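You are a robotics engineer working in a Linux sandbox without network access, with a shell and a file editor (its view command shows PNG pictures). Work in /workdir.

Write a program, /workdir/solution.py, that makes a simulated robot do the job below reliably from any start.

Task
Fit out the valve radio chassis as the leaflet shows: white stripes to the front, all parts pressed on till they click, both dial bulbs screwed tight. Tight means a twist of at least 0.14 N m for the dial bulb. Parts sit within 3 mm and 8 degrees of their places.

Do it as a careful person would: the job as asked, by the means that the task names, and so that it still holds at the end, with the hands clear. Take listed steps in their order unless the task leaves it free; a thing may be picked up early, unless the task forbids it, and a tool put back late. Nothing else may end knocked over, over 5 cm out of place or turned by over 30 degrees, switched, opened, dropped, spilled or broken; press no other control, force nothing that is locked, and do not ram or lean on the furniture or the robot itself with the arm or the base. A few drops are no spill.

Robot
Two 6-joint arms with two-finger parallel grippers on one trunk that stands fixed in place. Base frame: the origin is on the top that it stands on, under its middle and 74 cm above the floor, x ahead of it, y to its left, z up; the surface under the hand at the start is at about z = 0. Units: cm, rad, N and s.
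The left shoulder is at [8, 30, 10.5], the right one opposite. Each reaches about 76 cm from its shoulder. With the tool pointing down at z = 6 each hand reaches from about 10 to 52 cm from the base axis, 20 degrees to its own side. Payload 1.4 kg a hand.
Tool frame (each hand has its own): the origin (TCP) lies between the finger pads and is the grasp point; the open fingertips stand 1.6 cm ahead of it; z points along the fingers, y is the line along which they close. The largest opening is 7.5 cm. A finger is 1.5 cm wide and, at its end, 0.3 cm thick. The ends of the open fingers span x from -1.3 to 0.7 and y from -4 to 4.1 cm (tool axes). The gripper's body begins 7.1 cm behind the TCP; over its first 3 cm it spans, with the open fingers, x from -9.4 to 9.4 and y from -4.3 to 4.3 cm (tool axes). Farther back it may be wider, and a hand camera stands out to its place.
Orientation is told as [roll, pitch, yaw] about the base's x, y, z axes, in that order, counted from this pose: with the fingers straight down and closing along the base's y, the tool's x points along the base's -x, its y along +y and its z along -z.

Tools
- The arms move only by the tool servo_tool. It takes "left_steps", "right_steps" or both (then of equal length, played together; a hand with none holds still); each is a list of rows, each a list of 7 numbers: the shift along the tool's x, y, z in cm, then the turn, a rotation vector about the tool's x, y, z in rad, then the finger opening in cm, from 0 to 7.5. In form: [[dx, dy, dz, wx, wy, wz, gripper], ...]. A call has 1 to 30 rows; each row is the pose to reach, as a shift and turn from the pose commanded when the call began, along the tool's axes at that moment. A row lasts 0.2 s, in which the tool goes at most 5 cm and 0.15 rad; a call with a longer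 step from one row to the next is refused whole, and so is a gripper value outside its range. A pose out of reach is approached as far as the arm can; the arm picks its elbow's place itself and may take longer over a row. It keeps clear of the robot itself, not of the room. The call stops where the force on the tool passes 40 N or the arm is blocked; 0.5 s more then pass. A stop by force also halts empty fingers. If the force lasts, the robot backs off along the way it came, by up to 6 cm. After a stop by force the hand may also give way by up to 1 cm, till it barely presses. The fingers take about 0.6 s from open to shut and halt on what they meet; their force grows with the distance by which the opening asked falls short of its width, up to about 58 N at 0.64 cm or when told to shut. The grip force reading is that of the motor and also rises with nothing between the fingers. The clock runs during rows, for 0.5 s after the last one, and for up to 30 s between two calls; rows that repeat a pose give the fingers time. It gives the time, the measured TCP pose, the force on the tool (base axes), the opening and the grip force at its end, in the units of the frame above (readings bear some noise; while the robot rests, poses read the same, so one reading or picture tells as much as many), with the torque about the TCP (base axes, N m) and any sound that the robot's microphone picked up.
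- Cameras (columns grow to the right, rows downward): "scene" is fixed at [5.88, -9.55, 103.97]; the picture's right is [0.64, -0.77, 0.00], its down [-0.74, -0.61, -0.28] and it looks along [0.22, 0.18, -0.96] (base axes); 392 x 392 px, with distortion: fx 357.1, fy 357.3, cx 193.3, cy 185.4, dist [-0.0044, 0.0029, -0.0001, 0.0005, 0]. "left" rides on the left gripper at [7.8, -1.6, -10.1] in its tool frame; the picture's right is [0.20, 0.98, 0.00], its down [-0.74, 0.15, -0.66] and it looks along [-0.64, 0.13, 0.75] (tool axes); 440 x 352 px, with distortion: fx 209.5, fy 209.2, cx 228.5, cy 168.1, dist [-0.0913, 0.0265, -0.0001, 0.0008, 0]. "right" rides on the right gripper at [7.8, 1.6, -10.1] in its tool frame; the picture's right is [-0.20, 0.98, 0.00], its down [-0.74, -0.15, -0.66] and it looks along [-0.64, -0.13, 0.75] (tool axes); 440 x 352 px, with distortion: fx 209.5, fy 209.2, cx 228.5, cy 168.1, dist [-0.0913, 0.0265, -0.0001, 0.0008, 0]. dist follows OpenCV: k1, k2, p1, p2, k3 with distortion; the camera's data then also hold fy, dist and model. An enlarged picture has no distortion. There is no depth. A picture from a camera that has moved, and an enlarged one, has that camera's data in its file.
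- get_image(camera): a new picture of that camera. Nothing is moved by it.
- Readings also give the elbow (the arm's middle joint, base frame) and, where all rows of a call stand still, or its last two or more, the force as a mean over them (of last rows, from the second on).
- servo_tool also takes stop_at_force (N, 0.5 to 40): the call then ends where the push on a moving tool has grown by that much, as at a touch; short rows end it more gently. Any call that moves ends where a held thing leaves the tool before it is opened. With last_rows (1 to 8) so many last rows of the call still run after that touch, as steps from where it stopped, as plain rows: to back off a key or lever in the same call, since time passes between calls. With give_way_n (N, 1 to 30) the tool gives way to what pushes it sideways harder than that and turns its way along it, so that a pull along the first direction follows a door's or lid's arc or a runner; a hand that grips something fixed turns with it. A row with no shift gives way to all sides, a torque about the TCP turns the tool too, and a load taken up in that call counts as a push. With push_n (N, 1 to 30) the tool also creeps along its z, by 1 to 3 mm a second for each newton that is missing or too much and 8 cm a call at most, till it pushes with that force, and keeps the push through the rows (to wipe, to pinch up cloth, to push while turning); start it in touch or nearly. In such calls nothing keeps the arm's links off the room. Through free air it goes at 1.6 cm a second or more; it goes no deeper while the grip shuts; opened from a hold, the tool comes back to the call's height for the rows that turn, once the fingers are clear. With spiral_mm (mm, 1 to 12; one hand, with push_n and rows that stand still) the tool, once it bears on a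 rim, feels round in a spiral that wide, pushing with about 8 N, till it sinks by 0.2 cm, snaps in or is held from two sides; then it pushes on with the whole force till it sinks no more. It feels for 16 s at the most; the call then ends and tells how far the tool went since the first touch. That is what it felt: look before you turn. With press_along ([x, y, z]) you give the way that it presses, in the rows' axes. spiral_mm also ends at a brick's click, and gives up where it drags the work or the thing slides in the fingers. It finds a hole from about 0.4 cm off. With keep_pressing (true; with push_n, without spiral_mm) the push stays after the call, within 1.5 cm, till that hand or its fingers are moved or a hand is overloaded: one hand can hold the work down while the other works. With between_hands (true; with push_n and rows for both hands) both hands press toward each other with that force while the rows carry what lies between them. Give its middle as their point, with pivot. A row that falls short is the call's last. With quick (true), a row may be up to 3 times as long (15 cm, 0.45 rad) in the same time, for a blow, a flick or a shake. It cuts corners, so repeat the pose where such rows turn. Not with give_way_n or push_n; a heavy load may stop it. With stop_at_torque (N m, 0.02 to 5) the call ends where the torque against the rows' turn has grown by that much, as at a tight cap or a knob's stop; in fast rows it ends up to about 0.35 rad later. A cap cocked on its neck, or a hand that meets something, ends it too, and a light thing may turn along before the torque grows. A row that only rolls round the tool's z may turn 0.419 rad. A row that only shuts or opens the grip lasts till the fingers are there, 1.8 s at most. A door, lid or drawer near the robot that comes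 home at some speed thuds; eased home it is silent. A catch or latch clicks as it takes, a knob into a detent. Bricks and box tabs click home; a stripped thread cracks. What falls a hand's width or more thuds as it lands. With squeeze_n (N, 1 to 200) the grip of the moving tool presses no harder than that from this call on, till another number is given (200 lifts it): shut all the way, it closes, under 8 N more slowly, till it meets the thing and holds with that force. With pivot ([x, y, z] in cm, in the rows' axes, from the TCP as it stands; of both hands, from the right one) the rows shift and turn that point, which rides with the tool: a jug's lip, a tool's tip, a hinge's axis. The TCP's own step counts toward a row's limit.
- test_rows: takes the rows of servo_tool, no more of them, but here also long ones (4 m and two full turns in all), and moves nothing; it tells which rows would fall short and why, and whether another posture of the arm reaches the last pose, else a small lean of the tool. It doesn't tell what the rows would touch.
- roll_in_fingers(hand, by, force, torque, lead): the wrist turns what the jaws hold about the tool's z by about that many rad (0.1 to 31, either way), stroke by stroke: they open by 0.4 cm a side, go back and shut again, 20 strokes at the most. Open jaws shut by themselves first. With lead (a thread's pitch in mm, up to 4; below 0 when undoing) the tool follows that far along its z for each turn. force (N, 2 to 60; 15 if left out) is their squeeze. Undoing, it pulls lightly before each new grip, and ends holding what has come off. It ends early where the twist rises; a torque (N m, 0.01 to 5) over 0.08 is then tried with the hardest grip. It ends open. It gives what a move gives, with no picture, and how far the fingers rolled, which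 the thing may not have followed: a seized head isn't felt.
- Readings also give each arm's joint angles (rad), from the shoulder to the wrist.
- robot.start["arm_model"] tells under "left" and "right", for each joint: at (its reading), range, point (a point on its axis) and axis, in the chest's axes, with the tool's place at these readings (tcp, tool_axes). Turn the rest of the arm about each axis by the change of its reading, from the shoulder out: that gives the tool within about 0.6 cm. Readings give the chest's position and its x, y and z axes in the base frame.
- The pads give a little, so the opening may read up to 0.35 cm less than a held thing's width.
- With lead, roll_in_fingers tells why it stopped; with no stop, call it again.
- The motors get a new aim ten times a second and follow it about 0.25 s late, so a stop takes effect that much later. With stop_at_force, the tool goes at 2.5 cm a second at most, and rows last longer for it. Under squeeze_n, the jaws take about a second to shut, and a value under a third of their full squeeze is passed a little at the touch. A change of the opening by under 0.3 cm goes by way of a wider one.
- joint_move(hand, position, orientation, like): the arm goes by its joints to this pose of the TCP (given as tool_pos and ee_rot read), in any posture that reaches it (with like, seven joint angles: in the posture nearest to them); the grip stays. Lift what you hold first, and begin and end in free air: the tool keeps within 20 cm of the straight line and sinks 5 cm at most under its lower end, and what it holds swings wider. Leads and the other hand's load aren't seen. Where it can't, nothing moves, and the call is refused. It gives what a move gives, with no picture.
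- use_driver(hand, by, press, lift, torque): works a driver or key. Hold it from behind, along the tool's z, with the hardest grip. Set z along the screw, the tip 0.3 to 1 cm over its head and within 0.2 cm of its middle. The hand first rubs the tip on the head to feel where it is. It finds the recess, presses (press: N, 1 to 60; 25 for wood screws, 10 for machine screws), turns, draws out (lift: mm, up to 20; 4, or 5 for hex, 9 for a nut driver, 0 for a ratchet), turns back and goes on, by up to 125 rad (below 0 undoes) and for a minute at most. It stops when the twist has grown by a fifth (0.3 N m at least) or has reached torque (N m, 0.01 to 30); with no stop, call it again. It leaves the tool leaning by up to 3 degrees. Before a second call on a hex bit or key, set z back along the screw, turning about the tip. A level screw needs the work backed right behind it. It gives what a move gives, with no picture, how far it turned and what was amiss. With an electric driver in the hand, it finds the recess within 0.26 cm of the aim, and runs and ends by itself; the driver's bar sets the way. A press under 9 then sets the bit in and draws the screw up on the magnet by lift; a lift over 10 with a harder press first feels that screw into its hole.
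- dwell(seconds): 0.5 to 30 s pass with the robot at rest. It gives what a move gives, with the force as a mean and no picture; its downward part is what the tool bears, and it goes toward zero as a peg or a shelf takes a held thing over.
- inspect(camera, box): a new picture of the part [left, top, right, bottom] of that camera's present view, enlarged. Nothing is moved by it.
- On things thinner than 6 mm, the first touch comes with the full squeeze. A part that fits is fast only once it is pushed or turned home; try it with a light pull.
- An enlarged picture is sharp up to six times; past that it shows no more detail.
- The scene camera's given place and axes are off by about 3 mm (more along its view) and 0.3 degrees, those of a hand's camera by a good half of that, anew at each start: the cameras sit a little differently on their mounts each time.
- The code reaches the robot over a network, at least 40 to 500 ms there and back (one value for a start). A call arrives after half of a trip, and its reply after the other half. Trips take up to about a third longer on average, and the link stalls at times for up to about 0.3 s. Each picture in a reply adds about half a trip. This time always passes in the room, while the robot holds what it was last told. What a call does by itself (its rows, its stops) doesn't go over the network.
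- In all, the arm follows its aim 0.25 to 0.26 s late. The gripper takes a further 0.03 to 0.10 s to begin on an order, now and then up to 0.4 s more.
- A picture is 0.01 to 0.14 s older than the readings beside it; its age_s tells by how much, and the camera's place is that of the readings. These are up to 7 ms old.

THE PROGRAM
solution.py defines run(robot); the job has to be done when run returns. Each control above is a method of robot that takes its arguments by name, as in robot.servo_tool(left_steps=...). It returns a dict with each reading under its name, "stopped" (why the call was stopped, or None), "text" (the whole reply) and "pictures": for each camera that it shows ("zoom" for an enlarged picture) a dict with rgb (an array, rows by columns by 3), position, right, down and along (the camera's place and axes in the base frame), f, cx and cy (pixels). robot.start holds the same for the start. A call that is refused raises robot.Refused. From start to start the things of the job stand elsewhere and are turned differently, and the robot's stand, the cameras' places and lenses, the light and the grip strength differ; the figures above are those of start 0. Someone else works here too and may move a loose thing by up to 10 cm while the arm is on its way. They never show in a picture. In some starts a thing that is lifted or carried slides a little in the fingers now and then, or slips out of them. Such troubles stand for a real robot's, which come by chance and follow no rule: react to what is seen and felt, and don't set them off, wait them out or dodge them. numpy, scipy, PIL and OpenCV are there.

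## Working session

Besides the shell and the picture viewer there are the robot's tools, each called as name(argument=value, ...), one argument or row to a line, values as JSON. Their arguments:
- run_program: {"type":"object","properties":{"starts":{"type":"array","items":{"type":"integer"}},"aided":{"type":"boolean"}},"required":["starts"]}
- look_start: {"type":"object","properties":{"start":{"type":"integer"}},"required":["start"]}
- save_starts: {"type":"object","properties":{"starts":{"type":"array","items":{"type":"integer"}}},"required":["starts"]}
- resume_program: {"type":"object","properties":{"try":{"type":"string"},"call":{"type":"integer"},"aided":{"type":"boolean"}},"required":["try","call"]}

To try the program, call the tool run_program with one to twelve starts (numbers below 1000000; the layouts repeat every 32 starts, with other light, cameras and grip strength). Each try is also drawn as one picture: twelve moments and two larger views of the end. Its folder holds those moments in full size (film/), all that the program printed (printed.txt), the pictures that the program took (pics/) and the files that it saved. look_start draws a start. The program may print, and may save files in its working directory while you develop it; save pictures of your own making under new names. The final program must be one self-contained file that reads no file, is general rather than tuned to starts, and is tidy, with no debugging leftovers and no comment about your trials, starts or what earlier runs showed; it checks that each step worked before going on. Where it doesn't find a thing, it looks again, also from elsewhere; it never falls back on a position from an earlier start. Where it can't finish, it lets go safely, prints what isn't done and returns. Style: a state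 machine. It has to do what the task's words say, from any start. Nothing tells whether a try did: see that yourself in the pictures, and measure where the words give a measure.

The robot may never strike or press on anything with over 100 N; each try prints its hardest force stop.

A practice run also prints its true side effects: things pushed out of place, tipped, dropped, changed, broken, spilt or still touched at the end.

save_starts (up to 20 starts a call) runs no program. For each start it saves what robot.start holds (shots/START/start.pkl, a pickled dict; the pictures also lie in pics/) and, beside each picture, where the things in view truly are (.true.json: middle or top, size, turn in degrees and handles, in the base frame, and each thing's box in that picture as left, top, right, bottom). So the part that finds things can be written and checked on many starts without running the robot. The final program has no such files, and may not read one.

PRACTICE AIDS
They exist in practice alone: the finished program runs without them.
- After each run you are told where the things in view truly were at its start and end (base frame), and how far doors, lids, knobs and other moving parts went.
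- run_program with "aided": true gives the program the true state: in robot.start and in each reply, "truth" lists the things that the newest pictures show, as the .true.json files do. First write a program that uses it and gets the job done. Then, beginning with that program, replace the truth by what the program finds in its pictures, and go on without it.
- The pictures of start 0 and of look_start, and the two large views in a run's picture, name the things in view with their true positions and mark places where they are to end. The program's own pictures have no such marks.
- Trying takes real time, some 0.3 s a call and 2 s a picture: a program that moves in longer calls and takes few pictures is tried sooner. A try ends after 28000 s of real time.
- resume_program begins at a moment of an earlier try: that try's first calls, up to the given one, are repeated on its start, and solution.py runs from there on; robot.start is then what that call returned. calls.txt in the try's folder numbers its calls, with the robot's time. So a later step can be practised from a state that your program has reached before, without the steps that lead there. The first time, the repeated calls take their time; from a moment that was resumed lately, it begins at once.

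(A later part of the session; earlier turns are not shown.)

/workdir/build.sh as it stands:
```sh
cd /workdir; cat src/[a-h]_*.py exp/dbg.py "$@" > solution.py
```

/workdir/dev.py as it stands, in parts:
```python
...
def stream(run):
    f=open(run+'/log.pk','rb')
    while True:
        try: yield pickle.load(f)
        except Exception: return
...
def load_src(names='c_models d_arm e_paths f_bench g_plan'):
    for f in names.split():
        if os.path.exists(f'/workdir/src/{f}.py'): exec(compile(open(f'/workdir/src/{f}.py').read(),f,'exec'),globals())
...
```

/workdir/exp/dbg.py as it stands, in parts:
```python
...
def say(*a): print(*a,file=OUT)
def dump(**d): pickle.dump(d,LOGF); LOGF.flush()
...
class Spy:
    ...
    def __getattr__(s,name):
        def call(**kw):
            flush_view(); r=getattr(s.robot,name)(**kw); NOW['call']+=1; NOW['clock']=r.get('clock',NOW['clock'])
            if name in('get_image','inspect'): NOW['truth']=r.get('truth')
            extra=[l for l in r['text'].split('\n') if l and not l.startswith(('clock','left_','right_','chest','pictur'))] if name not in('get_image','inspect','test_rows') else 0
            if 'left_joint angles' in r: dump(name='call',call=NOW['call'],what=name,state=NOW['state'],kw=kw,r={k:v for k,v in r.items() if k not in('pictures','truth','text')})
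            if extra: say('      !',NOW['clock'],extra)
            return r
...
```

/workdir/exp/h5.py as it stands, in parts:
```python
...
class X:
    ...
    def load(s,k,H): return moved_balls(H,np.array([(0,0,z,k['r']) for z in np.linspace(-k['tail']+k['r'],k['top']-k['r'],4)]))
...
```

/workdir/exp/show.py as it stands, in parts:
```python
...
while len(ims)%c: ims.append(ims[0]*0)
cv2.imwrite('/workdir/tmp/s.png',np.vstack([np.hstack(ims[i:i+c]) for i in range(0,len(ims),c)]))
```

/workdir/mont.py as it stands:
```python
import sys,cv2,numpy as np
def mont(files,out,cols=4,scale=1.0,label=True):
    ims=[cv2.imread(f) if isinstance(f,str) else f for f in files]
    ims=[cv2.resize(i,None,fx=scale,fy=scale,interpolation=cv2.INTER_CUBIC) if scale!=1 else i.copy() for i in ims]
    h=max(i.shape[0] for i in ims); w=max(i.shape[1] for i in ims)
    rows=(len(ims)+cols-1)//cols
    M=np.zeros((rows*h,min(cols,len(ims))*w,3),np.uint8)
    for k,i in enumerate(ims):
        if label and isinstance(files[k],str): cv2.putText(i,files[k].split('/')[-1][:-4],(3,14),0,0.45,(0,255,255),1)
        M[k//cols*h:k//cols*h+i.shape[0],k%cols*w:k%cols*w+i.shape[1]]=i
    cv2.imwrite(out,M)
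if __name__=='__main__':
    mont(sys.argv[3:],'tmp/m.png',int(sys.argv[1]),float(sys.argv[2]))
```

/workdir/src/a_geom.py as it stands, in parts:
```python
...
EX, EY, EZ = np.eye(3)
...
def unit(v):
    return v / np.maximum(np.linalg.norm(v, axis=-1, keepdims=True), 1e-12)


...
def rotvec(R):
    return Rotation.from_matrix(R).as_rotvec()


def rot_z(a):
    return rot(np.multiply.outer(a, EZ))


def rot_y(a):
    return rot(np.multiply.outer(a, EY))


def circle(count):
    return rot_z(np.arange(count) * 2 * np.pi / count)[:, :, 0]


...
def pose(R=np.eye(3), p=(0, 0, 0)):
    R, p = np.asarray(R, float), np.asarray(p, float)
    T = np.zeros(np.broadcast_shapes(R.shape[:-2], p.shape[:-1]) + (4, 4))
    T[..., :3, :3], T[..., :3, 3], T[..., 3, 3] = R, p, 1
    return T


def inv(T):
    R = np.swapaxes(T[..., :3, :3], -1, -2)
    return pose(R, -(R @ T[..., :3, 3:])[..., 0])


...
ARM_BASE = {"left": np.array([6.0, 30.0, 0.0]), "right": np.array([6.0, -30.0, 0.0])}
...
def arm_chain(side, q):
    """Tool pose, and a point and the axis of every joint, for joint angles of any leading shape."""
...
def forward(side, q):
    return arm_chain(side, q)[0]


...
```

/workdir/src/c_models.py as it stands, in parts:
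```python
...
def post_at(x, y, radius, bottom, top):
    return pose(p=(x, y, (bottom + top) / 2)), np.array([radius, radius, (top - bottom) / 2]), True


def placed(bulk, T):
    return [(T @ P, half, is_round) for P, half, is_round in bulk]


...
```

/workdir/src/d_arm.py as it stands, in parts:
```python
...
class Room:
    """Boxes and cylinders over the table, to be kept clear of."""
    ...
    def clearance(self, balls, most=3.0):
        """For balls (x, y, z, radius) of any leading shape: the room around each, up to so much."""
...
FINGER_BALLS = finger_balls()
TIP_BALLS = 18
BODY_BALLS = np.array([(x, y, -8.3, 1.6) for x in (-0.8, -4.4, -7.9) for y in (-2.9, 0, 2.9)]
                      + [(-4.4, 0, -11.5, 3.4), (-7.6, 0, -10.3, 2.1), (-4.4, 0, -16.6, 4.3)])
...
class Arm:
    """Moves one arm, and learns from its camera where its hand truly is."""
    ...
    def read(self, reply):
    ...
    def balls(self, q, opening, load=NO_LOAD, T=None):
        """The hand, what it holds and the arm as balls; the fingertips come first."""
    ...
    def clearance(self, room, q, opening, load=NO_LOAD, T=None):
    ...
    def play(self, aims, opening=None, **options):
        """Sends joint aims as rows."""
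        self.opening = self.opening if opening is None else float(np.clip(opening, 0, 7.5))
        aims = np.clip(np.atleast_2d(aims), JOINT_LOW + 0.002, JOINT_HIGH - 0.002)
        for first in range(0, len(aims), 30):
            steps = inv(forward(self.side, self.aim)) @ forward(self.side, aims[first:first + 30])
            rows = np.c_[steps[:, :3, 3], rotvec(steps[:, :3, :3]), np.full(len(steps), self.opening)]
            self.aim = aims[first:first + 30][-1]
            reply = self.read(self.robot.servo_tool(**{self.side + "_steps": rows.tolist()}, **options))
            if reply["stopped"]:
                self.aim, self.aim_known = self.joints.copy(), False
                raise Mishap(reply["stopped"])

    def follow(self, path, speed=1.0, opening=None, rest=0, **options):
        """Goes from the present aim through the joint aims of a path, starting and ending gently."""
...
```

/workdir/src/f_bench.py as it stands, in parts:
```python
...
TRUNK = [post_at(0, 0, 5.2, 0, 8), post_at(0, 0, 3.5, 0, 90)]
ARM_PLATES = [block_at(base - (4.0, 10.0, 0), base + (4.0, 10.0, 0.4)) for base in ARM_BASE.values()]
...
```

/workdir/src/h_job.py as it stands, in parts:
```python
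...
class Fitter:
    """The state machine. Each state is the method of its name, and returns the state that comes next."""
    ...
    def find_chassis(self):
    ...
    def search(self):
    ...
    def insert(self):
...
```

```bash
cd /workdir && cut -c1-700 runs/018_start0/out.txt | head -60
```

```text
FIND_CHASSIS  t0 call 0 view 0 cpu 1
      ! 4.4 ["left joints allow a turn about the tool's z of: [2.094, -2.094]"]
      ! 9.7 ["right joints allow a turn about the tool's z of: [2.094, -2.094]"]
      search seek_chassis 0.57 n496 s0.6 view 0
right [ 0.86 -0.06  2.46  1.39 -0.54  0.96] {'stopped': None, 'every row is in reach': '', 'truth': [{'name': 'valve radio chassis', 'centre': [30.0, 12.0, 4.4], 'size': [33.0, 21.0, 8.8], 'yaw': -90.0, 'tilt': 0, 'foot_top_z': [0.0, 8.8]}, {'name': 'red valve', 'centre': [22.9, 40.4, 5.8], 'size': [3.4, 3.4, 10.5], 'yaw': -68.0, 'tilt': 0, 'foot_top_z': [0.5, 11.0]}, {'name': 'red valve', 'centre': [23.1, 33.4, 5.8], 'size': [3.4, 3.4, 10.5], 'yaw': -113.0, 'tilt': 0, 'foot_top_z': [0.5, 11.0]}, {'name': 'gold valve', 'centre': [29.3, 40.6, 5.8], 'size': [3.4, 3.4, 10.5], 'yaw': -103.0, 'tilt': 0, 'foot_top_z': [0.5, 11.0]}, {'name': 'clear glass valve', 'centre': [29.5, 33.6, 6.2], 'size':
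right [ 0.86  0.13  2.42  1.3  -0.55  0.96] {'stopped': None, 'every row is in reach': '', 'truth': [{'name': 'valve radio chassis', 'centre': [30.0, 12.0, 4.4], 'size': [33.0, 21.0, 8.8], 'yaw': -90.0, 'tilt': 0, 'foot_top_z': [0.0, 8.8]}, {'name': 'red valve', 'centre': [22.9, 40.4, 5.8], 'size': [3.4, 3.4, 10.5], 'yaw': -68.0, 'tilt': 0, 'foot_top_z': [0.5, 11.0]}, {'name': 'red valve', 'centre': [23.1, 33.4, 5.8], 'size': [3.4, 3.4, 10.5], 'yaw': -113.0, 'tilt': 0, 'foot_top_z': [0.5, 11.0]}, {'name': 'gold valve', 'centre': [29.3, 40.6, 5.8], 'size': [3.4, 3.4, 10.5], 'yaw': -103.0, 'tilt': 0, 'foot_top_z': [0.5, 11.0]}, {'name': 'clear glass valve', 'centre': [29.5, 33.6, 6.2], 'size':
right [ 0.86  0.3   2.4   1.1  -0.55  0.96] {'stopped': None, 'right hand would fall short': "row 20 (row 20: the arm would meet the robot's body; short by 0.6 cm and 0.017 rad; no clear posture reaches the last pose from here; it does with the tool turned by [-0.175, 0.087, 0.175] rad about the base axes)", 'truth': [{'name': 'valve radio chassis', 'centre': [30.0, 12.0, 4.4], 'size': [33.0, 21.0, 8.8], 'yaw': -90.0, 'tilt': 0, 'foot_top_z': [0.0, 8.8]}, {'name': 'red valve', 'centre': [22.9, 40.4, 5.8], 'size': [3.4, 3.4, 10.5], 'yaw': -68.0, 'tilt': 0, 'foot_top_z': [0.5, 11.0]}, {'name': 'red valve', 'centre': [23.1, 33.4, 5.8], 'size': [3.4, 3.4, 10.5], 'yaw': -113.0, 'tilt': 0, 'foot_t
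right [0.86 0.   2.9  1.2  0.   0.  ] {'stopped': None, 'right hand would fall short': "row 12, 13, 14, 15, 16, 17, 18, 19, 20 (row 12: the arm would meet the robot's body; short by 0.7 cm and 0.035 rad; no clear posture reaches the last pose from here)", 'truth': [{'name': 'valve radio chassis', 'centre': [30.0, 12.0, 4.4], 'size': [33.0, 21.0, 8.8], 'yaw': -90.0, 'tilt': 0, 'foot_top_z': [0.0, 8.8]}, {'name': 'red valve', 'centre': [22.9, 40.4, 5.8], 'size': [3.4, 3.4, 10.5], 'yaw': -68.0, 'tilt': 0, 'foot_top_z': [0.5, 11.0]}, {'name': 'red valve', 'centre': [23.1, 33.4, 5.8], 'size': [3.4, 3.4, 10.5], 'yaw': -113.0, 'tilt': 0, 'foot_top_z': [0.5, 11.0]}, {'name': 'gold valve', 'centre': 
right [1.77 0.2  2.   1.   0.   0.  ] {'stopped': None, 'right hand would fall short': "row 18, 19, 20 (row 18: the arm would meet the robot's body; short by 0.9 cm and 0.035 rad; no clear posture reaches the last pose from here)", 'truth': [{'name': 'valve radio chassis', 'centre': [30.0, 12.0, 4.4], 'size': [33.0, 21.0, 8.8], 'yaw': -90.0, 'tilt': 0, 'foot_top_z': [0.0, 8.8]}, {'name': 'red valve', 'centre': [22.9, 40.4, 5.8], 'size': [3.4, 3.4, 10.5], 'yaw': -68.0, 'tilt': 0, 'foot_top_z': [0.5, 11.0]}, {'name': 'red valve', 'centre': [23.1, 33.4, 5.8], 'size': [3.4, 3.4, 10.5], 'yaw': -113.0, 'tilt': 0, 'foot_top_z': [0.5, 11.0]}, {'name': 'gold valve', 'centre': [29.3, 40.6, 5.8], 'size
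right [1.77 0.3  1.7  1.1  0.   0.  ] {'stopped': None, 'right hand would fall short': "row 19, 20 (row 19: the arm would meet the robot's body; short by 3.3 cm and 0.122 rad; no clear posture reaches the last pose from here)", 'truth': [{'name': 'valve radio chassis', 'centre': [30.0, 12.0, 4.4], 'size': [33.0, 21.0, 8.8], 'yaw': -90.0, 'tilt': 0, 'foot_top_z': [0.0, 8.8]}, {'name': 'red valve', 'centre': [22.9, 40.4, 5.8], 'size': [3.4, 3.4, 10.5], 'yaw': -68.0, 'tilt': 0, 'foot_top_z': [0.5, 11.0]}, {'name': 'red valve', 'centre': [23.1, 33.4, 5.8], 'size': [3.4, 3.4, 10.5], 'yaw': -113.0, 'tilt': 0, 'foot_top_z': [0.5, 11.0]}, {'name': 'gold valve', 'centre': [29.3, 40.6, 5.8], 'size': [
left [-1.57 -0.09  2.53  1.04 -0.87  1.13] {'stopped': None, 'left hand would fall short': 'row 18 (row 18: joint 4 at its end (1 is at the shoulder); short by 1.3 cm and 3.77 rad; no clear posture reaches the last pose from here; it does with the tool turned by [0.157, 0.052, 0.209] rad about the base axes)', 'truth': [{'name': 'valve radio chassis', 'centre': [30.0, 12.0, 4.4], 'size': [33.0, 21.0, 8.8], 'yaw': -90.0, 'tilt': 0, 'foot_top_z': [0.0, 8.8]}, {'name': 'red valve', 'centre': [22.9, 40.4, 5.8], 'size': [3.4, 3.4, 10.5], 'yaw': -68.0, 'tilt': 0, 'foot_top_z': [0.5, 11.0]}, {'name': 'red valve', 'centre': [23.1, 33.4, 5.8], 'size': [3.4, 3.4, 10.5], 'yaw': -113.0, 'tilt': 0, 'foot
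left [-1.63  0.18  2.56  1.01 -1.05  0.93] {'stopped': None, 'left hand would fall short': 'row 18 (row 18: joint 4 at its end (1 is at the shoulder); short by 1.2 cm and 3.526 rad; another posture of the arm reaches the last pose)', 'truth': [{'name': 'valve radio chassis', 'centre': [30.0, 12.0, 4.4], 'size': [33.0, 21.0, 8.8], 'yaw': -90.0, 'tilt': 0, 'foot_top_z': [0.0, 8.8]}, {'name': 'red valve', 'centre': [22.9, 40.4, 5.8], 'size': [3.4, 3.4, 10.5], 'yaw': -68.0, 'tilt': 0, 'foot_top_z': [0.5, 11.0]}, {'name': 'red valve', 'centre': [23.1, 33.4, 5.8], 'size': [3.4, 3.4, 10.5], 'yaw': -113.0, 'tilt': 0, 'foot_top_z': [0.5, 11.0]}, {'name': 'gold valve', 'centre': [29.3, 40.6, 5.8], 'si
left [-1.66  0.23  2.52  1.53 -1.33  0.53] {'stopped': None, 'left hand would fall short': 'row 18 (row 18: joint 4 at its end (1 is at the shoulder); short by 2.5 cm and 5.777 rad; another posture of the arm reaches the last pose)', 'truth': [{'name': 'valve radio chassis', 'centre': [30.0, 12.0, 4.4], 'size': [33.0, 21.0, 8.8], 'yaw': -90.0, 'tilt': 0, 'foot_top_z': [0.0, 8.8]}, {'name': 'red valve', 'centre': [22.9, 40.4, 5.8], 'size': [3.4, 3.4, 10.5], 'yaw': -68.0, 'tilt': 0, 'foot_top_z': [0.5, 11.0]}, {'name': 'red valve', 'centre': [23.1, 33.4, 5.8], 'size': [3.4, 3.4, 10.5], 'yaw': -113.0, 'tilt': 0, 'foot_top_z': [0.5, 11.0]}, {'name': 'gold valve', 'centre': [29.3, 40.6, 5.8], 'si
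left [ 0.  -0.5  3.   1.   0.   0. ] {'stopped': None, 'left hand would fall short': "row 12, 13, 14, 15, 16, 17, 18, 19, 20 (row 12: the arm would meet the robot's body; short by 1.6 cm and 0.052 rad; no clear posture reaches the last pose from here)", 'truth': [{'name': 'valve radio chassis', 'centre': [30.0, 12.0, 4.4], 'size': [33.0, 21.0, 8.8], 'yaw': -90.0, 'tilt': 0, 'foot_top_z': [0.0, 8.8]}, {'name': 'red valve', 'centre': [22.9, 40.4, 5.8], 'size': [3.4, 3.4, 10.5], 'yaw': -68.0, 'tilt': 0, 'foot_top_z': [0.5, 11.0]}, {'name': 'red valve', 'centre': [23.1, 33.4, 5.8], 'size': [3.4, 3.4, 10.5], 'yaw': -113.0, 'tilt': 0, 'foot_top_z': [0.5, 11.0]}, {'name': 'gold valve', 'centre': [2
      ! 20.0 ["right joints allow a turn about the tool's z of: [2.269, -2.269]"]
      ! 24.4 ["right joints allow a turn about the tool's z of: [1.047, -3.491]"]
      ! 28.9 ["right joints allow a turn about the tool's z of: [2.269, -2.269]"]
      ! 34.5 ["right joints allow a turn about the tool's z of: [2.094, -2.094]"]
      ! 40.1 ["left joints allow a turn about the tool's z of: [2.269, -2.269]"]
      ! 44.3 ["left joints allow a turn about the tool's z of: [1.047, -2.967]"]
      ! 49.6 ["left joints allow a turn about the tool's z of: [2.094, -2.094]"]
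      ! 51.0 ["left joints allow a turn about the tool's z of: [2.094, -2.094]"]
clock: 51.0
left_tool_pos: [34.61, 6.58, 27.28]
left_ee_rot: [-0.985, -0.457, -0.311]
left_force: [-2.4, -0.4, -1.9]
left_mean force: [-2.72, -0.44, -1.85]
left_torque: [0.0, -0.03, 0.0]
left_gripper_width: 7.49
left_gripper_force: 0.0
left_joint angles: [0.302, 0.195, 0.0, 1.304, 1.197, 0.583, -0.014]
left_elbow: [12.84, 27.96, 36.47]
right_tool_pos: [20.46, -52.46, 37.62]
right_ee_rot: [0.0, -1.126, -1.007]
right_force: [0.6, 0.8, -1.1]
right_mean force: [0.9, 0.8, -0.77]
right_torque: [0.04, 0.01, -0.02]
right_gripper_width: 7.49
right_gripper_force: 0.1
right_joint angles: [-0.991, -0.496, 0.0, 1.501, 1.011, 1.587, 0.007]
right_elbow: [0.14, -21.36, 33.52]
left joints allow a turn about the tool's z of: [2.094, -2.094]
chest position: [0.03, 0.01, 10.5]
chest axes: [[1.0, 0.0, 0.0], [0.0, 1.0, 0.0], [0.0, 0.0, 1.0]]
```

```bash
cd /workdir && python - <<'E'
p='exp/dbg.py'; s=open(p).read()
s=s.replace("""not l.startswith(('clock','left_','right_','chest','pictur'))]""","""not l.startswith(('clock','left_','right_','chest','pictur','left joints','right joints','truth'))]""")
open(p,'w').write(s)
p='src/d_arm.py'; s=open(p).read()
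a="""            rows = np.c_[steps[:, :3, 3], rotvec(steps[:, :3, :3]), np.full(len(steps), self.opening)]
"""
b="""            turns = rotvec(steps[:, :3, :3])
            for before, turn in zip(turns, turns[1:]):
                if before @ turn < -4:
                    turn -= 2 * np.pi * unit(turn)
            rows = np.c_[steps[:, :3, 3], turns, np.full(len(steps), self.opening)]
"""
assert a in s; open(p,'w').write(s.replace(a,b))
E
cat > exp/e10.py <<'E'
def run(robot):
    rng=np.random.default_rng(int(abs(sum(robot.start['left_force']))*1000+abs(robot.start['left_tool_pos'][0])*100))
    f=Fitter(robot); f.find_chassis(); room=Room(TRUNK+ARM_PLATES); out=[]
    for arm in f.arms[::-1]:
        g=1 if arm.side=='right' else -1
        arm.follow([np.array([g*1.0,-.3,1.6,.9,0,0])],rest=2); n=0
        while n<170:
            q=rng.uniform([-2.5,-1.4,.5,-1.,-1.4,-2],[2.5,1.3,3.0,1.5,1.4,2]); pole=n%2
            q[0]=g*rng.uniform(.9,2.5) if pole else g*rng.uniform(-.5,1.2)
            line=np.linspace(arm.aim,q,200); T=forward(arm.side,line)
            b=arm.balls(line,7.5); low=(b[...,2]-b[...,3]).min(-1)
            b=b+(0,0,0,0); gaps=np.minimum(Room(placed(TRUNK,pose(p=50*EZ))+[post_at(0,0,3.5,0,60)]).clearance(b+(0,0,50,0),9).min(-1),arm.clearance(Room([post_at(90,90,1,0,1)]),line,7.5,T=T)[:,:].min(-1)+0*low+100*0)
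            hit=np.flatnonzero(gaps<-1.5)
            if not len(hit) or low[hit[0]]<0 or T[hit[0],2,2]>.2: continue
            k=hit[0]; a=max(k-45,8); idx=np.r_[np.linspace(0,a,6)[1:-1],np.linspace(a,min(k+8,199),26)]/199
            path=arm.aim+idx[:,None]*(q-arm.aim)
            steps=inv(forward(arm.side,arm.aim))@forward(arm.side,path); turns=rotvec(steps[:,:3,:3])
            for before,turn in zip(turns,turns[1:]):
                if before@turn<-4: turn-=2*np.pi*unit(turn)
            w=[7.5,3.5][n//2%2]
            try: r=robot.test_rows(**{arm.side+'_steps':np.c_[steps[:,:3,3],turns,np.full(30,w)].tolist()})
            except robot.Refused as e: say('refused',e); continue
            dump(name='probe',side=arm.side,path=path,w=w,text=r['text'][:400]); n+=1
        arm.follow([arm.parking])
E
sh build.sh exp/e10.py
```

```text
(no output)
```

run_program(
  starts=[0,1,2,3],
  aided=true,
)

```text
start 0: the program ran to its end; ended at 184 s after 349 calls; force stops 0; side effects: none; picture: runs/019_start0/film.png
truly, at the start (base frame, cm): valve radio chassis middle [30.0, 12.0, 4.4], turned -90.0 degrees; red valve middle [23.1, 33.4, 5.8], turned -113.0 degrees; gold valve middle [29.3, 40.6, 5.8], turned -103.0 degrees; clear glass valve middle [29.5, 33.6, 6.2], turned -58.0 degrees; black valve middle [35.7, 40.9, 6.0], turned -118.0 degrees; green coil middle [13.4, -0.5, 3.1], turned 108.0 degrees; yellow coil middle [63.5, -18.5, 3.1], turned -135.0 degrees; purple coil middle [45.8, 9.6, 3.1], turned -21.0 degrees; screening can middle [42.1, 41.1, 5.6], turned -88.0 degrees; screening can middle [16.8, 33.1, 5.6], turned -88.0 degrees; blue capacitor middle [50.8, 26.0, 1.5], turned 169.0 degrees; blue capacitor middle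 [44.0, 22.4, 1.5], turned 146.0 degrees; dial bulb middle [28.4, -10.0, 2.7], turned -90.0 degrees; dial bulb middle [28.4, -17.0, 2.7], turned -90.0 degrees; brown fluted knob middle [24.3, -12.2, 3.0], turned -74.0 degrees; brown fluted knob middle [20.5, -18.8, 3.0], turned 106.0 degrees
truly, at the end (base frame, cm): valve radio chassis middle [30.0, 12.0, 4.4], turned -90.0 degrees; red valve middle [22.9, 40.4, 5.8], turned -68.0 degrees; red valve middle [23.1, 33.4, 5.8], turned -113.0 degrees; gold valve middle [29.3, 40.6, 5.8], turned -103.0 degrees; clear glass valve middle [29.5, 33.6, 6.2], turned -58.0 degrees; black valve middle [35.7, 40.9, 6.0], turned -118.0 degrees; green coil middle [13.4, -0.5, 3.1], turned 108.0 degrees; yellow coil middle [63.5, -18.5, 3.1], turned -135.0 degrees; purple coil middle [45.8, 9.6, 3.1], turned -21.0 degrees; screening can middle [42.1, 41.1, 5.6], turned -88.0 degrees; screening can middle [16.5, 40.1, 5.6], turned -88.0 degrees; screening can middle [16.8, 33.1, 5.6], turned -88.0 degrees; blue capacitor middle [50.8, 26.0, 1.5], turned 169.0 degrees; blue capacitor middle [44.0, 22.4, 1.5], turned 146.0 degrees; dial bulb middle [28.4, -10.0, 2.7], turned -90.0 degrees; dial bulb middle [28.4, -17.0, 2.7], turned -90.0 degrees

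start 1: the program ran to its end; ended at 128 s after 349 calls; force stops 0; side effects: none; picture: runs/019_start1/film.png
truly, at the start (base frame, cm): valve radio chassis middle [30.4, 21.9, 4.4], turned -94.0 degrees; red valve middle [28.4, 51.0, 5.8], turned -70.0 degrees; red valve middle [28.4, 44.0, 5.8], turned -115.0 degrees; gold valve middle [34.8, 51.0, 5.8], turned -105.0 degrees; clear glass valve middle [34.8, 44.0, 6.2], turned -60.0 degrees; black valve middle [41.2, 51.0, 6.0], turned -120.0 degrees; green coil middle [48.5, -5.7, 3.1], turned -102.0 degrees; yellow coil middle [46.8, 12.0, 3.1], turned 55.0 degrees; purple coil middle [47.7, 19.7, 3.1], turned 148.0 degrees; screening can middle [47.6, 51.0, 5.6], turned -90.0 degrees; screening can middle [22.0, 51.0, 5.6], turned -90.0 degrees; screening can middle [22.0, 44.0, 5.6], turned -90.0 degrees; blue capacitor middle [5.1, 47.0, 1.5], turned -72.0 degrees; blue capacitor middle [55.0, 50.1, 1.5], turned 169.0 degrees; brown fluted knob middle [26.7, -2.2, 3.0], turned -174.0 degrees; brown fluted knob middle [14.9, -1.9, 3.0], turned 166.0 degrees
truly, at the end (base frame, cm): valve radio chassis middle [30.4, 21.9, 4.4], turned -94.0 degrees; red valve middle [28.4, 51.0, 5.8], turned -70.0 degrees; red valve middle [28.4, 44.0, 5.8], turned -115.0 degrees; gold valve middle [34.8, 51.0, 5.8], turned -105.0 degrees; clear glass valve middle [34.8, 44.0, 6.2], turned -60.0 degrees; black valve middle [41.2, 51.0, 6.0], turned -120.0 degrees; green coil middle [48.5, -5.7, 3.1], turned -102.0 degrees; yellow coil middle [46.8, 12.0, 3.1], turned 55.0 degrees; purple coil middle [47.7, 19.7, 3.1], turned 148.0 degrees; screening can middle [47.6, 51.0, 5.6], turned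 -90.0 degrees; screening can middle [22.0, 51.0, 5.6], turned -90.0 degrees; screening can middle [22.0, 44.0, 5.6], turned -90.0 degrees; blue capacitor middle [55.0, 50.1, 1.5], turned 169.0 degrees; brown fluted knob middle [26.7, -2.2, 3.0], turned -174.0 degrees; brown fluted knob middle [14.9, -1.9, 3.0], turned 166.0 degrees; black fluted knob middle [35.2, -8.4, 3.0], turned -92.0 degrees

start 2: the program ran to its end; ended at 171 s after 349 calls; force stops 0; side effects: none; picture: runs/019_start2/film.png
truly, at the start (base frame, cm): valve radio chassis middle [30.0, 42.0, 4.4], turned -90.0 degrees; red valve middle [28.5, 71.5, 5.8], turned -69.0 degrees; red valve middle [28.6, 64.5, 5.8], turned -114.0 degrees; gold valve middle [34.9, 71.6, 5.8], turned -104.0 degrees; clear glass valve middle [35.0, 64.6, 6.2], turned -59.0 degrees; black valve middle [41.3, 71.7, 6.0], turned -119.0 degrees; green coil middle [46.2, 35.5, 3.1], turned 14.0 degrees; yellow coil middle [44.5, 27.1, 3.1], turned -66.0 degrees; purple coil middle [41.2, 20.0, 3.6], turned -80.0 degrees; screening can middle [47.7, 71.8, 5.6], turned -89.0 degrees; screening can middle [22.1, 71.4, 5.6], turned -89.0 degrees; screening can middle [22.2, 64.4, 5.6], turned -89.0 degrees; blue capacitor middle [7.7, 62.6, 1.5], turned -36.0 degrees; blue capacitor middle [46.5, 56.7, 1.5], turned 100.0 degrees; dial bulb middle [28.4, 20.0, 2.7], turned -90.0 degrees; dial bulb middle [28.4, 13.0, 2.7], turned -90.0 degrees
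truly, at the end (base frame, cm): valve radio chassis middle [30.0, 42.0, 4.4], turned -90.0 degrees; red valve middle [28.5, 71.5, 5.8], turned -69.0 degrees; red valve middle [28.6, 64.5, 5.8], turned -114.0 degrees; gold valve middle [34.9, 71.6, 5.8], turned -104.0 degrees; clear glass valve middle [35.0, 64.6, 6.2], turned -59.0 degrees; black valve middle [41.3, 71.7, 6.0], turned -119.0 degrees; green coil middle [46.2, 35.5, 3.1], turned 14.0 degrees; yellow coil middle [44.5, 27.1, 3.1], turned -66.0 degrees; purple coil middle [41.2, 20.0, 3.6], turned -80.0 degrees; screening can middle [47.7, 71.8, 5.6], turned -89.0 degrees; screening can middle [22.1, 71.4, 5.6], turned -89.0 degrees; screening can middle [22.2, 64.4, 5.6], turned -89.0 degrees; blue capacitor middle [7.7, 62.6, 1.5], turned -36.0 degrees; blue capacitor middle [46.5, 56.7, 1.5], turned 100.0 degrees; brown fluted knob middle [35.1, 19.2, 3.0], turned 36.0 degrees; black fluted knob middle [45.5, 12.6, 3.0], turned 73.0 degrees

start 3: the program ran to its end; ended at 140 s after 349 calls; force stops 0; side effects: none; picture: runs/019_start3/film.png
truly, at the start (base frame, cm): valve radio chassis middle [28.5, 12.2, 4.4], turned -92.0 degrees; red valve middle [28.4, 41.0, 5.8], turned -70.0 degrees; red valve middle [28.4, 34.0, 5.8], turned -115.0 degrees; gold valve middle [34.8, 41.0, 5.8], turned -105.0 degrees; clear glass valve middle [34.8, 34.0, 6.2], turned -60.0 degrees; black valve middle [41.2, 41.0, 6.0], turned -120.0 degrees; green coil middle [47.6, -10.0, 3.6], turned -65.0 degrees; yellow coil middle [13.5, -2.8, 3.1], turned 95.0 degrees; purple coil middle [57.7, -16.5, 3.1], turned -90.0 degrees; screening can middle [47.6, 41.0, 5.6], turned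 -90.0 degrees; screening can middle [22.0, 41.0, 5.6], turned -90.0 degrees; screening can middle [45.0, 33.2, 5.6], turned -11.0 degrees; blue capacitor middle [46.1, 10.8, 1.5], turned 155.0 degrees; blue capacitor middle [57.5, 40.5, 1.5], turned -175.0 degrees; dial bulb middle [28.4, -10.0, 2.7], turned -90.0 degrees; dial bulb middle [28.4, -17.0, 2.7], turned -90.0 degrees
truly, at the end (base frame, cm): valve radio chassis middle [28.5, 12.2, 4.4], turned -92.0 degrees; red valve middle [28.4, 41.0, 5.8], turned -70.0 degrees; red valve middle [28.4, 34.0, 5.8], turned -115.0 degrees; gold valve middle [34.8, 41.0, 5.8], turned -105.0 degrees; clear glass valve middle [34.8, 34.0, 6.2], turned -60.0 degrees; black valve middle [41.2, 41.0, 6.0], turned -120.0 degrees; green coil middle [47.6, -10.0, 3.6], turned -65.0 degrees; yellow coil middle [13.5, -2.8, 3.1], turned 95.0 degrees; purple coil middle [57.7, -16.5, 3.1], turned -90.0 degrees; screening can middle [47.6, 41.0, 5.6], turned -90.0 degrees; screening can middle [22.0, 41.0, 5.6], turned -90.0 degrees; screening can middle [45.0, 33.2, 5.6], turned -11.0 degrees; blue capacitor middle [46.1, 10.8, 1.5], turned 155.0 degrees; blue capacitor middle [57.5, 40.5, 1.5], turned -175.0 degrees; dial bulb middle [28.4, -10.0, 2.7], turned -90.0 degrees; dial bulb middle [28.4, -17.0, 2.7], turned -90.0 degrees
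```

```bash
cd /workdir && cat > exp/t51.py <<'E'
import sys,re; sys.path.insert(0,'/workdir')
import dev; from dev import *
dev.load_src(); from dev import *
from collections import Counter
P=[]; why=Counter()
for run in glob.glob('runs/019_*'):
    for d in stream(run):
        if d['name']!='probe': continue
        m=re.search(r'\(row (\d+): ([^;]*);',d['text'])
        why[m.group(2) if m else d['text'][:30]]+=1
        if m and 'body' not in m.group(2): continue
        k=int(m.group(1))-1 if m else 30
        P.append((d['side'],d['w'],d['path'],k))
print(why,len(P)); pickle.dump(P,open('tmp/probes.pk','wb'))
print(np.bincount([p[3] for p in P]))
E
python exp/t51.py
```

```text
Counter({"the arm would meet the robot's body": 736, 'every row is in reach': 463, 'the arm would meet the other arm': 161}) 1199
[  0   0   0   1   8   0   1   2   5   3  10  10   7   9   9  16  23  28  31  44  69 117 135  86  36  20  22  15  13  16 463]
```

```bash
cd /workdir && cat > exp/t52.py <<'E'
import sys,re; sys.path.insert(0,'/workdir')
import dev; from dev import *
dev.load_src(); from dev import *
P=pickle.load(open('tmp/probes.pk','rb'))
st=pickle.load(open('shots/0/start.pkl','rb'))
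class R: start=st
arms={s:Arm(R,s) for s in('left','right')}
def seg(p,a,b):
    s=np.clip(((p-a)*(b-a)).sum(-1)/((b-a)**2).sum(-1),0,1); return np.linalg.norm(p-a-s[...,None]*(b-a),axis=-1)
def feats(side,q,w):
    arm=arms[side]; b=arm.balls(q,w); pts=arm_chain(side,q)[1]; c=b[...,:3]
    return np.stack([np.linalg.norm(c[...,:2],axis=-1)-b[...,3], seg(c,pts[:,:1],pts[:,1:2])-b[...,3], seg(c,pts[:,1:2],pts[:,2:3])-b[...,3]],-1),c
n=2*len(FINGER_BALLS)
names=['finger']*n+['body%d'%i for i in range(len(BODY_BALLS))]+['cam%d'%i for i in range(3)]+['yawm','wrist','f25','f50','f75','elbow']
rows=[];free=[]
for side,w,path,k in P:
    F,c=feats(side,path,w); F[:,-4:,1:]=99
    free.append(F[:k].min(0) if k else F[0]*0+99)
    if k<30 and k>5:
        f=F[k]-(3.5,4.6,3.7); i,j=np.unravel_index(f.argmin(),f.shape); rows.append((names[i],j,w,f.min(),(F[k-1]-(3.5,4.6,3.7)).min(),c[k,i,2]))
from collections import defaultdict
G=defaultdict(list)
for r in rows: G[r[:2]].append(r[3:])
for k in sorted(G,key=lambda k:(k[1],k[0])): a=np.array(G[k]); print(k,len(a),'first bad',np.percentile(a[:,0],[0,25,50,75,100]).round(1),'z',np.percentile(a[:,2],[0,50,100]).round(0))
free=np.array(free)
for i in range(n-10,len(names)): print(names[i],np.sort(free[:,i],0)[[0,2]].T.ravel().round(1))
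E
python exp/t52.py
```

```text
('cam0', np.int64(0)) 10 first bad [-3.1 -2.6 -0.8 -0.5  0.6] z [ 8. 12. 22.]
('cam1', np.int64(0)) 3 first bad [-3.  -2.1 -1.3 -1.2 -1. ] z [13. 18. 18.]
('f25', np.int64(0)) 6 first bad [-3.5 -3.  -2.4 -1.  -0.6] z [26. 28. 30.]
('f50', np.int64(0)) 2 first bad [-2.1 -1.8 -1.6 -1.4 -1.1] z [27. 28. 28.]
('finger', np.int64(0)) 53 first bad [-3.4 -1.6 -0.6  0.1  2.1] z [ 5. 12. 18.]
('wrist', np.int64(0)) 11 first bad [-3.  -2.5 -2.3 -1.4 -0.5] z [23. 26. 32.]
('yawm', np.int64(0)) 3 first bad [-2.  -1.6 -1.2 -0.9 -0.6] z [22. 25. 26.]
('body0', np.int64(1)) 6 first bad [0.9 1.  1.3 1.6 2.9] z [ 9. 13. 14.]
('body11', np.int64(1)) 32 first bad [-2.2 -1.8 -1.5 -0.9  2.5] z [ 8. 16. 18.]
('body2', np.int64(1)) 7 first bad [-0.3  0.1  0.6  1.6  2. ] z [11. 13. 16.]
('body3', np.int64(1)) 5 first bad [0.1 0.6 1.2 1.2 1.4] z [ 9. 12. 14.]
('body5', np.int64(1)) 1 first bad [1.7 1.7 1.7 1.7 1.7] z [11. 11. 11.]
('body6', np.int64(1)) 4 first bad [0.5 0.6 0.8 1.9 4.8] z [ 8.  9. 10.]
('body8', np.int64(1)) 6 first bad [0.5 0.6 0.6 0.7 2.1] z [ 6.  9. 13.]
('cam0', np.int64(1)) 194 first bad [-2.  -0.9 -0.7 -0.5  1.3] z [ 5. 14. 17.]
('cam1', np.int64(1)) 1 first bad [-0.2 -0.2 -0.2 -0.2 -0.2] z [12. 12. 12.]
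('finger', np.int64(1)) 212 first bad [-1.6 -0.3  0.3  1.5  5.4] z [ 3. 12. 15.]
('cam0', np.int64(2)) 171 first bad [-1.3 -0.7 -0.3 -0.1  2.7] z [14. 17. 22.]
finger [-0.3 -0.1  4.1  4.3  4.1  4.3]
finger [-0.1  0.2  4.2  4.4  4.2  4.4]
finger [0.4 0.7 4.2 4.2 4.2 4.2]
finger [-0.1  0.7  4.3  4.4  4.3  4.4]
finger [0.1 0.6 3.9 4.2 3.9 4.2]
finger [0.1 0.6 4.3 4.5 4.3 4.5]
finger [-0.2  0.2  4.5  4.6  4.5  4.6]
finger [-0.1  0.2  4.4  4.6  4.5  4.6]
finger [0.  0.3 4.  4.6 4.4 4.7]
finger [-0.2  0.3  3.6  4.5  4.4  4.6]
body0 [1.1 1.4 5.4 5.5 5.4 5.5]
body1 [1.4 2.2 5.3 6.1 5.3 6.1]
body2 [0.8 0.9 4.7 5.1 4.7 5.1]
body3 [1.5 2.1 4.9 5.4 4.9 5.5]
body4 [3.3 3.9 7.  7.4 7.  7.4]
body5 [1.4 1.9 4.8 5.4 4.9 5.4]
body6 [0.5 1.1 4.8 4.8 4.8 4.9]
body7 [1.8 2.1 6.1 6.2 6.1 6.3]
body8 [0.5 1.3 4.7 4.9 4.7 4.9]
body9 [0.5 1.4 3.9 4.2 3.9 4.2]
body10 [0.3 0.7 4.2 4.6 4.2 4.6]
body11 [0.2 0.3 2.8 2.9 2.8 2.9]
cam0 [-0.2 -0.1  2.8  3.6  2.5  2.5]
cam1 [0.2 1.5 4.5 4.6 4.1 4.4]
cam2 [0.2 0.6 4.8 5.2 4.8 5.2]
yawm [0.  0.2 4.4 5.1 4.4 5.1]
wrist [0.2 0.2 5.5 6.1 5.  5.6]
f25 [ 0.2  0.4 99.  99.  99.  99. ]
f50 [ 1.7  2.7 99.  99.  99.  99. ]
f75 [ 5.7  6.2 99.  99.  99.  99. ]
elbow [10.9 11.3 99.  99.  99.  99. ]
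```

```bash
cd /workdir && cat > exp/t53.py <<'E'
exec(open('/workdir/exp/t52.py').read().split("rows=[];free=[]")[0])
from scipy.optimize import least_squares
Q=[];Y=[]
for side,w,path,k in P:
    if 5<k<30: Q+=[(side,path[k]),(side,path[k-1])]; Y+=[-1,1]
    elif k==30: Q+=[(side,path[29]),(side,path[22])]; Y+=[1,1]
Y=np.array(Y); B=[];U=[];PO=[];QQ=[]
for side,q in Q:
    b=arms[side].balls(q,7.5); pts=arm_chain(side,q)[1]
    loc=(b[:,:3]-ARM_BASE[side])@rot_z(q[0]); B.append(np.c_[loc,b[:,3]]); PO.append(np.linalg.norm(b[:,:2],axis=1)); QQ.append(q)
    U.append((loc-(2,0,10.5))@rot_y(q[1]))
B,U,PO,QQ=map(np.array,(B,U,PO,QQ)); rad=B[0,:,3]
groups=['tip','fin','rail','b9','b10','b11','cam0','cam1','link']
gi=np.array([0 if i<TIP_BALLS else 1 for i in range(n)]+[2]*9+[3,4,5,6,7,7]+[8]*6)
def box(p,c,h): 
    o=np.abs(p-c)-h; return np.linalg.norm(np.maximum(o,0),axis=-1)+np.minimum(o.max(-1),0)
x0=dict(pole=2.5,r1=4,h1=5,sx=1,sz=10,hx=1,hy=1,hz=1,sr=3,ux=0,uhx=.5,uhy=.5,ur=3,**{g:0 for g in groups})
def gaps(x,parts=False):
    p=dict(zip(x0,x)); r=rad+np.array([p[g] for g in groups])[gi]
    o=np.stack([np.hypot(B[...,0],B[...,1])-p['r1'],B[...,2]-p['h1']],-1); base=np.linalg.norm(np.maximum(o,0),axis=-1)+np.minimum(o.max(-1),0)
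    g=np.stack([PO-p['pole'],base,box(B[...,:3],(p['sx'],0,p['sz']),(p['hx'],p['hy'],p['hz']))-p['sr'],box(U,(p['ux'],0,13.2),(p['uhx'],p['uhy'],13.2))-p['ur']],-1)-r[:,None]
    g[:,-4:,1:]=99
    return g if parts else g.reshape(len(g),-1).min(1)
def res(x):
    g=gaps(x); return np.r_[np.where(Y<0,1.5*np.maximum(g+.1,0),np.maximum(.1-g,0)),0.15*(x-list(x0.values()))]
r=least_squares(res,list(x0.values()),loss='soft_l1',f_scale=.5,diff_step=None,max_nfev=40); print({k:round(v,2) for k,v in zip(x0,r.x)})
g=gaps(r.x); print('bad',np.percentile(g[Y<0],[50,90,97,99,100]),'good',np.percentile(g[Y>0],[0,1,3,10,50]))
G=gaps(r.x,True)
for k in np.argsort(-g*(Y<0))[:14]:
    i,j=np.unravel_index(G[k].argmin(),G[k].shape); print(names[i],j,g[k].round(1),B[k,i,:3].round(1),QQ[k].round(2))
E
python exp/t53.py
```

```text
{'pole': np.float64(-1.44), 'r1': np.float64(2.88), 'h1': np.float64(5.15), 'sx': np.float64(21.78), 'sz': np.float64(7.26), 'hx': np.float64(22.39), 'hy': np.float64(11.77), 'hz': np.float64(-16.85), 'sr': np.float64(15.07), 'ux': np.float64(-0.66), 'uhx': np.float64(-0.04), 'uhy': np.float64(-0.59), 'ur': np.float64(4.65), 'tip': np.float64(1.48), 'fin': np.float64(0.63), 'rail': np.float64(0.3), 'b9': np.float64(-1.12), 'b10': np.float64(0.02), 'b11': np.float64(-0.85), 'cam0': np.float64(-0.09), 'cam1': np.float64(0.69), 'link': np.float64(-3.12)}
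bad [-0.141  0.219  0.448  0.577  1.303] good [-1.25  -0.837 -0.492 -0.195  0.667]
finger 2 1.3 [26.   3.1  8.5] [-1.52 -0.15  2.06  0.91 -0.01 -0.21]
finger 2 1.2 [28.9 -1.   8.4] [-1.41 -0.13  2.04  0.9   0.33  0.27]
finger 0 0.9 [27.4 11.3 12.8] [ 1.36 -0.24  2.12  0.91 -0.33  0.59]
cam0 3 0.9 [-2.  -6.7 14.1] [ 0.6  -1.16  2.69  0.85  1.1  -0.38]
finger 0 0.8 [30.1  7.8 18. ] [ 1.47  0.08  1.78  1.   -0.4  -0.58]
finger 2 0.7 [36.5 -0.8  7.9] [-1.48  0.26  1.62  1.1   0.36  0.58]
finger 2 0.6 [21.5 -2.9  6.5] [-1.47  0.1   2.    1.11  0.06  0.43]
finger 2 0.6 [25.7  7.5  7.1] [-1.51  0.02  2.09  1.04 -0.08  0.67]
finger 2 0.6 [36.1  3.7  7.2] [ 1.51  0.25  1.82  0.78 -0.44  0.44]
finger 2 0.6 [32.6  7.2  7.6] [ 1.41  0.19  1.94  0.88 -0.07  0.56]
finger 2 0.6 [32.8  2.4  7.2] [ 1.46  0.17  1.89  0.84 -0.34  0.53]
finger 2 0.5 [28.9  1.6  7.7] [-1.46  0.01  1.92  0.95  0.1  -0.09]
body8 3 0.5 [ 3.8 -6.1 10.5] [ 0.68 -0.6   2.77  1.33  1.17 -1.29]
finger 2 0.5 [28.1 -2.6  7.7] [-1.38  0.05  1.88  1.01  0.3  -0.21]
```

```bash
cd /workdir && python - <<'E'
s=open('exp/t53.py').read()
s=s.replace("x0=dict(pole=2.5,","x0=dict(pole=2.5,fr=5.5,fh=7,").replace("box(B[...,:3],(p['sx']","cyl(PO-p['fr'],B[...,2]-p['fh']),box(B[...,:3],(p['sx']").replace("def box(","def cyl(a,b):\n    o=np.stack([a,b],-1); return np.linalg.norm(np.maximum(o,0),axis=-1)+np.minimum(o.max(-1),0)\ndef box(")
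s=s.replace("0.15*(x","0.3*(x").replace("round(v,2)","float(round(v,2))")
s+="""
print('false alarms')
for k in np.argsort(g*(Y>0))[:8]:
    i,j=np.unravel_index(G[k].argmin(),G[k].shape); print(names[i],j,g[k].round(1),B[k,i,:3].round(1),QQ[k].round(2))
"""
open('exp/t53.py','w').write(s)
E
python exp/t53.py
```

```text
{'pole': -3.79, 'fr': 0.39, 'fh': 7.09, 'r1': 1.53, 'h1': 5.04, 'sx': 0.24, 'sz': 8.47, 'hx': 0.24, 'hy': -2.33, 'hz': 0.35, 'sr': 3.63, 'ux': -0.61, 'uhx': -0.72, 'uhy': -0.47, 'ur': 2.25, 'tip': 3.63, 'fin': 3.63, 'rail': -0.07, 'b9': 0.03, 'b10': -0.9, 'b11': 1.93, 'cam0': 2.89, 'cam1': 0.02, 'link': 3.98}
bad [-0.253  0.321  1.538  2.464  3.476] good [-1.734 -1.017 -0.763 -0.374  0.646]
finger 3 3.5 [8.8 6.5 7.3] [ 0.56 -0.18  2.64  0.95 -1.09  1.42]
finger 3 3.2 [8.1 6.1 4.7] [ 0.44 -0.32  2.77  0.79 -1.06  1.33]
finger 3 3.2 [11.3 -2.5  7.3] [-0.82  0.    2.37  1.14  0.45 -0.44]
finger 3 2.7 [10.8 -0.1  8.2] [-1.11 -0.1   2.25  1.28  0.08 -0.59]
f25 0 2.7 [31.   0.  28.8] [-1.51  0.43  1.69  0.33 -0.33 -0.68]
finger 3 2.6 [ 9.7  3.1 12.1] [ 1.1  -0.45  2.38  1.18 -0.25 -0.9 ]
finger 3 2.6 [9.5 0.3 4.5] [ 1.11  0.22  2.18  1.34 -0.11  0.41]
cam0 4 2.5 [ 8.5 -4.9 18.1] [ 1.01 -0.07  2.24  1.28 -0.12 -0.59]
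finger 3 2.2 [ 9.1 -4.4  8.4] [-0.95 -0.59  2.65  0.92  0.72 -0.42]
cam0 4 2.2 [ 4.7 -6.2 19.4] [-1.   -0.33  2.39  1.18  0.42 -0.2 ]
f50 0 2.2 [27.1  0.  27.4] [-1.54  0.55  1.72  0.03 -0.48  0.7 ]
finger 3 2.1 [10.6 -1.2  9.7] [-0.92 -0.34  2.48  1.02  0.29 -0.65]
finger 3 2.0 [9.8 2.9 7.2] [-1.07  0.05  2.42  1.2  -0.45  1.21]
finger 3 2.0 [ 8.9 -0.   3.7] [ 0.95  0.27  2.26  1.28 -0.19  0.21]
false alarms
cam0 3 -1.7 [ 6.  -0.7  5.1] [0.28 0.22 2.48 1.13 1.14 0.93]
cam0 4 -1.5 [-1.3  3.7 18.7] [ 1.   -0.7   2.44  1.31 -0.2   0.07]
finger 3 -1.3 [5.5 2.5 5.9] [ 0.14 -0.69  2.8   0.93 -0.54  1.71]
finger 3 -1.3 [6.4 0.8 6.6] [-0.5   0.09  2.42  1.24 -0.11  0.72]
cam0 4 -1.2 [ 5.7 -0.6 20.3] [ 0.47 -0.1   2.28  1.39 -0.33 -0.34]
cam0 4 -1.2 [-0.8  1.1 19.4] [ 0.2  -0.82  2.31  1.31  0.15  0.29]
cam0 4 -1.2 [-0.5  0.6 20.4] [-0.1  -0.73  2.28  1.37  0.32  0.33]
cam0 4 -1.2 [ 1.4  5.  16.6] [ 0.44 -0.36  2.5   1.32  0.24  0.4 ]
```

```bash
cd /workdir && cat > exp/t54.py <<'E'
exec(open('/workdir/exp/t52.py').read().split("rows=[];free=[]")[0])
import matplotlib; matplotlib.use('Agg'); import matplotlib.pyplot as plt
E
python exp/t54.py 2>&1 | tail -1; cat > exp/t54.py <<'E'
exec(open('/workdir/exp/t52.py').read().split("rows=[];free=[]")[0])
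F=[];Bd=[]
for side,w,path,k in P:
    b=arms[side].balls(path,7.5); b[...,1]*=1 if side=='left' else -1
    F.append(b[:k,:-6].reshape(-1,4))
    if 5<k<30: Bd.append(b[k,:-6])
F=np.vstack(F); S=9; ims=[]
for z in (3,6,9,12,15,18):
    im=np.full((40*S,60*S,3),255,np.uint8); px=lambda b:(int((45-b[1])*S),int((25-b[0])*S))
    for b in F[np.abs(F[:,2]-z)<F[:,3]]: cv2.circle(im,px(b),int(S*np.sqrt(b[3]**2-(b[2]-z)**2)),(150,220,150),-1)
    for bb in Bd:
        if (Room([post_at(6,30,5.5,0,40),post_at(0,0,3.5,0,90)]).clearance(bb)>.5).all():
            for b in bb[np.abs(bb[:,2]-z)<1.5]: cv2.circle(im,px(b),1,(0,0,255),-1)
    cv2.circle(im,px((6,30)),3,0,-1);cv2.circle(im,px((0,0)),3,0,-1); cv2.putText(im,str(z),(5,20),0,.7,0,2); ims.append(im)
cv2.imwrite('tmp/s.png',np.vstack([np.hstack(ims[:3]),np.hstack(ims[3:])]))
E
python exp/t54.py
```

```text
ModuleNotFoundError: No module named 'matplotlib'
```

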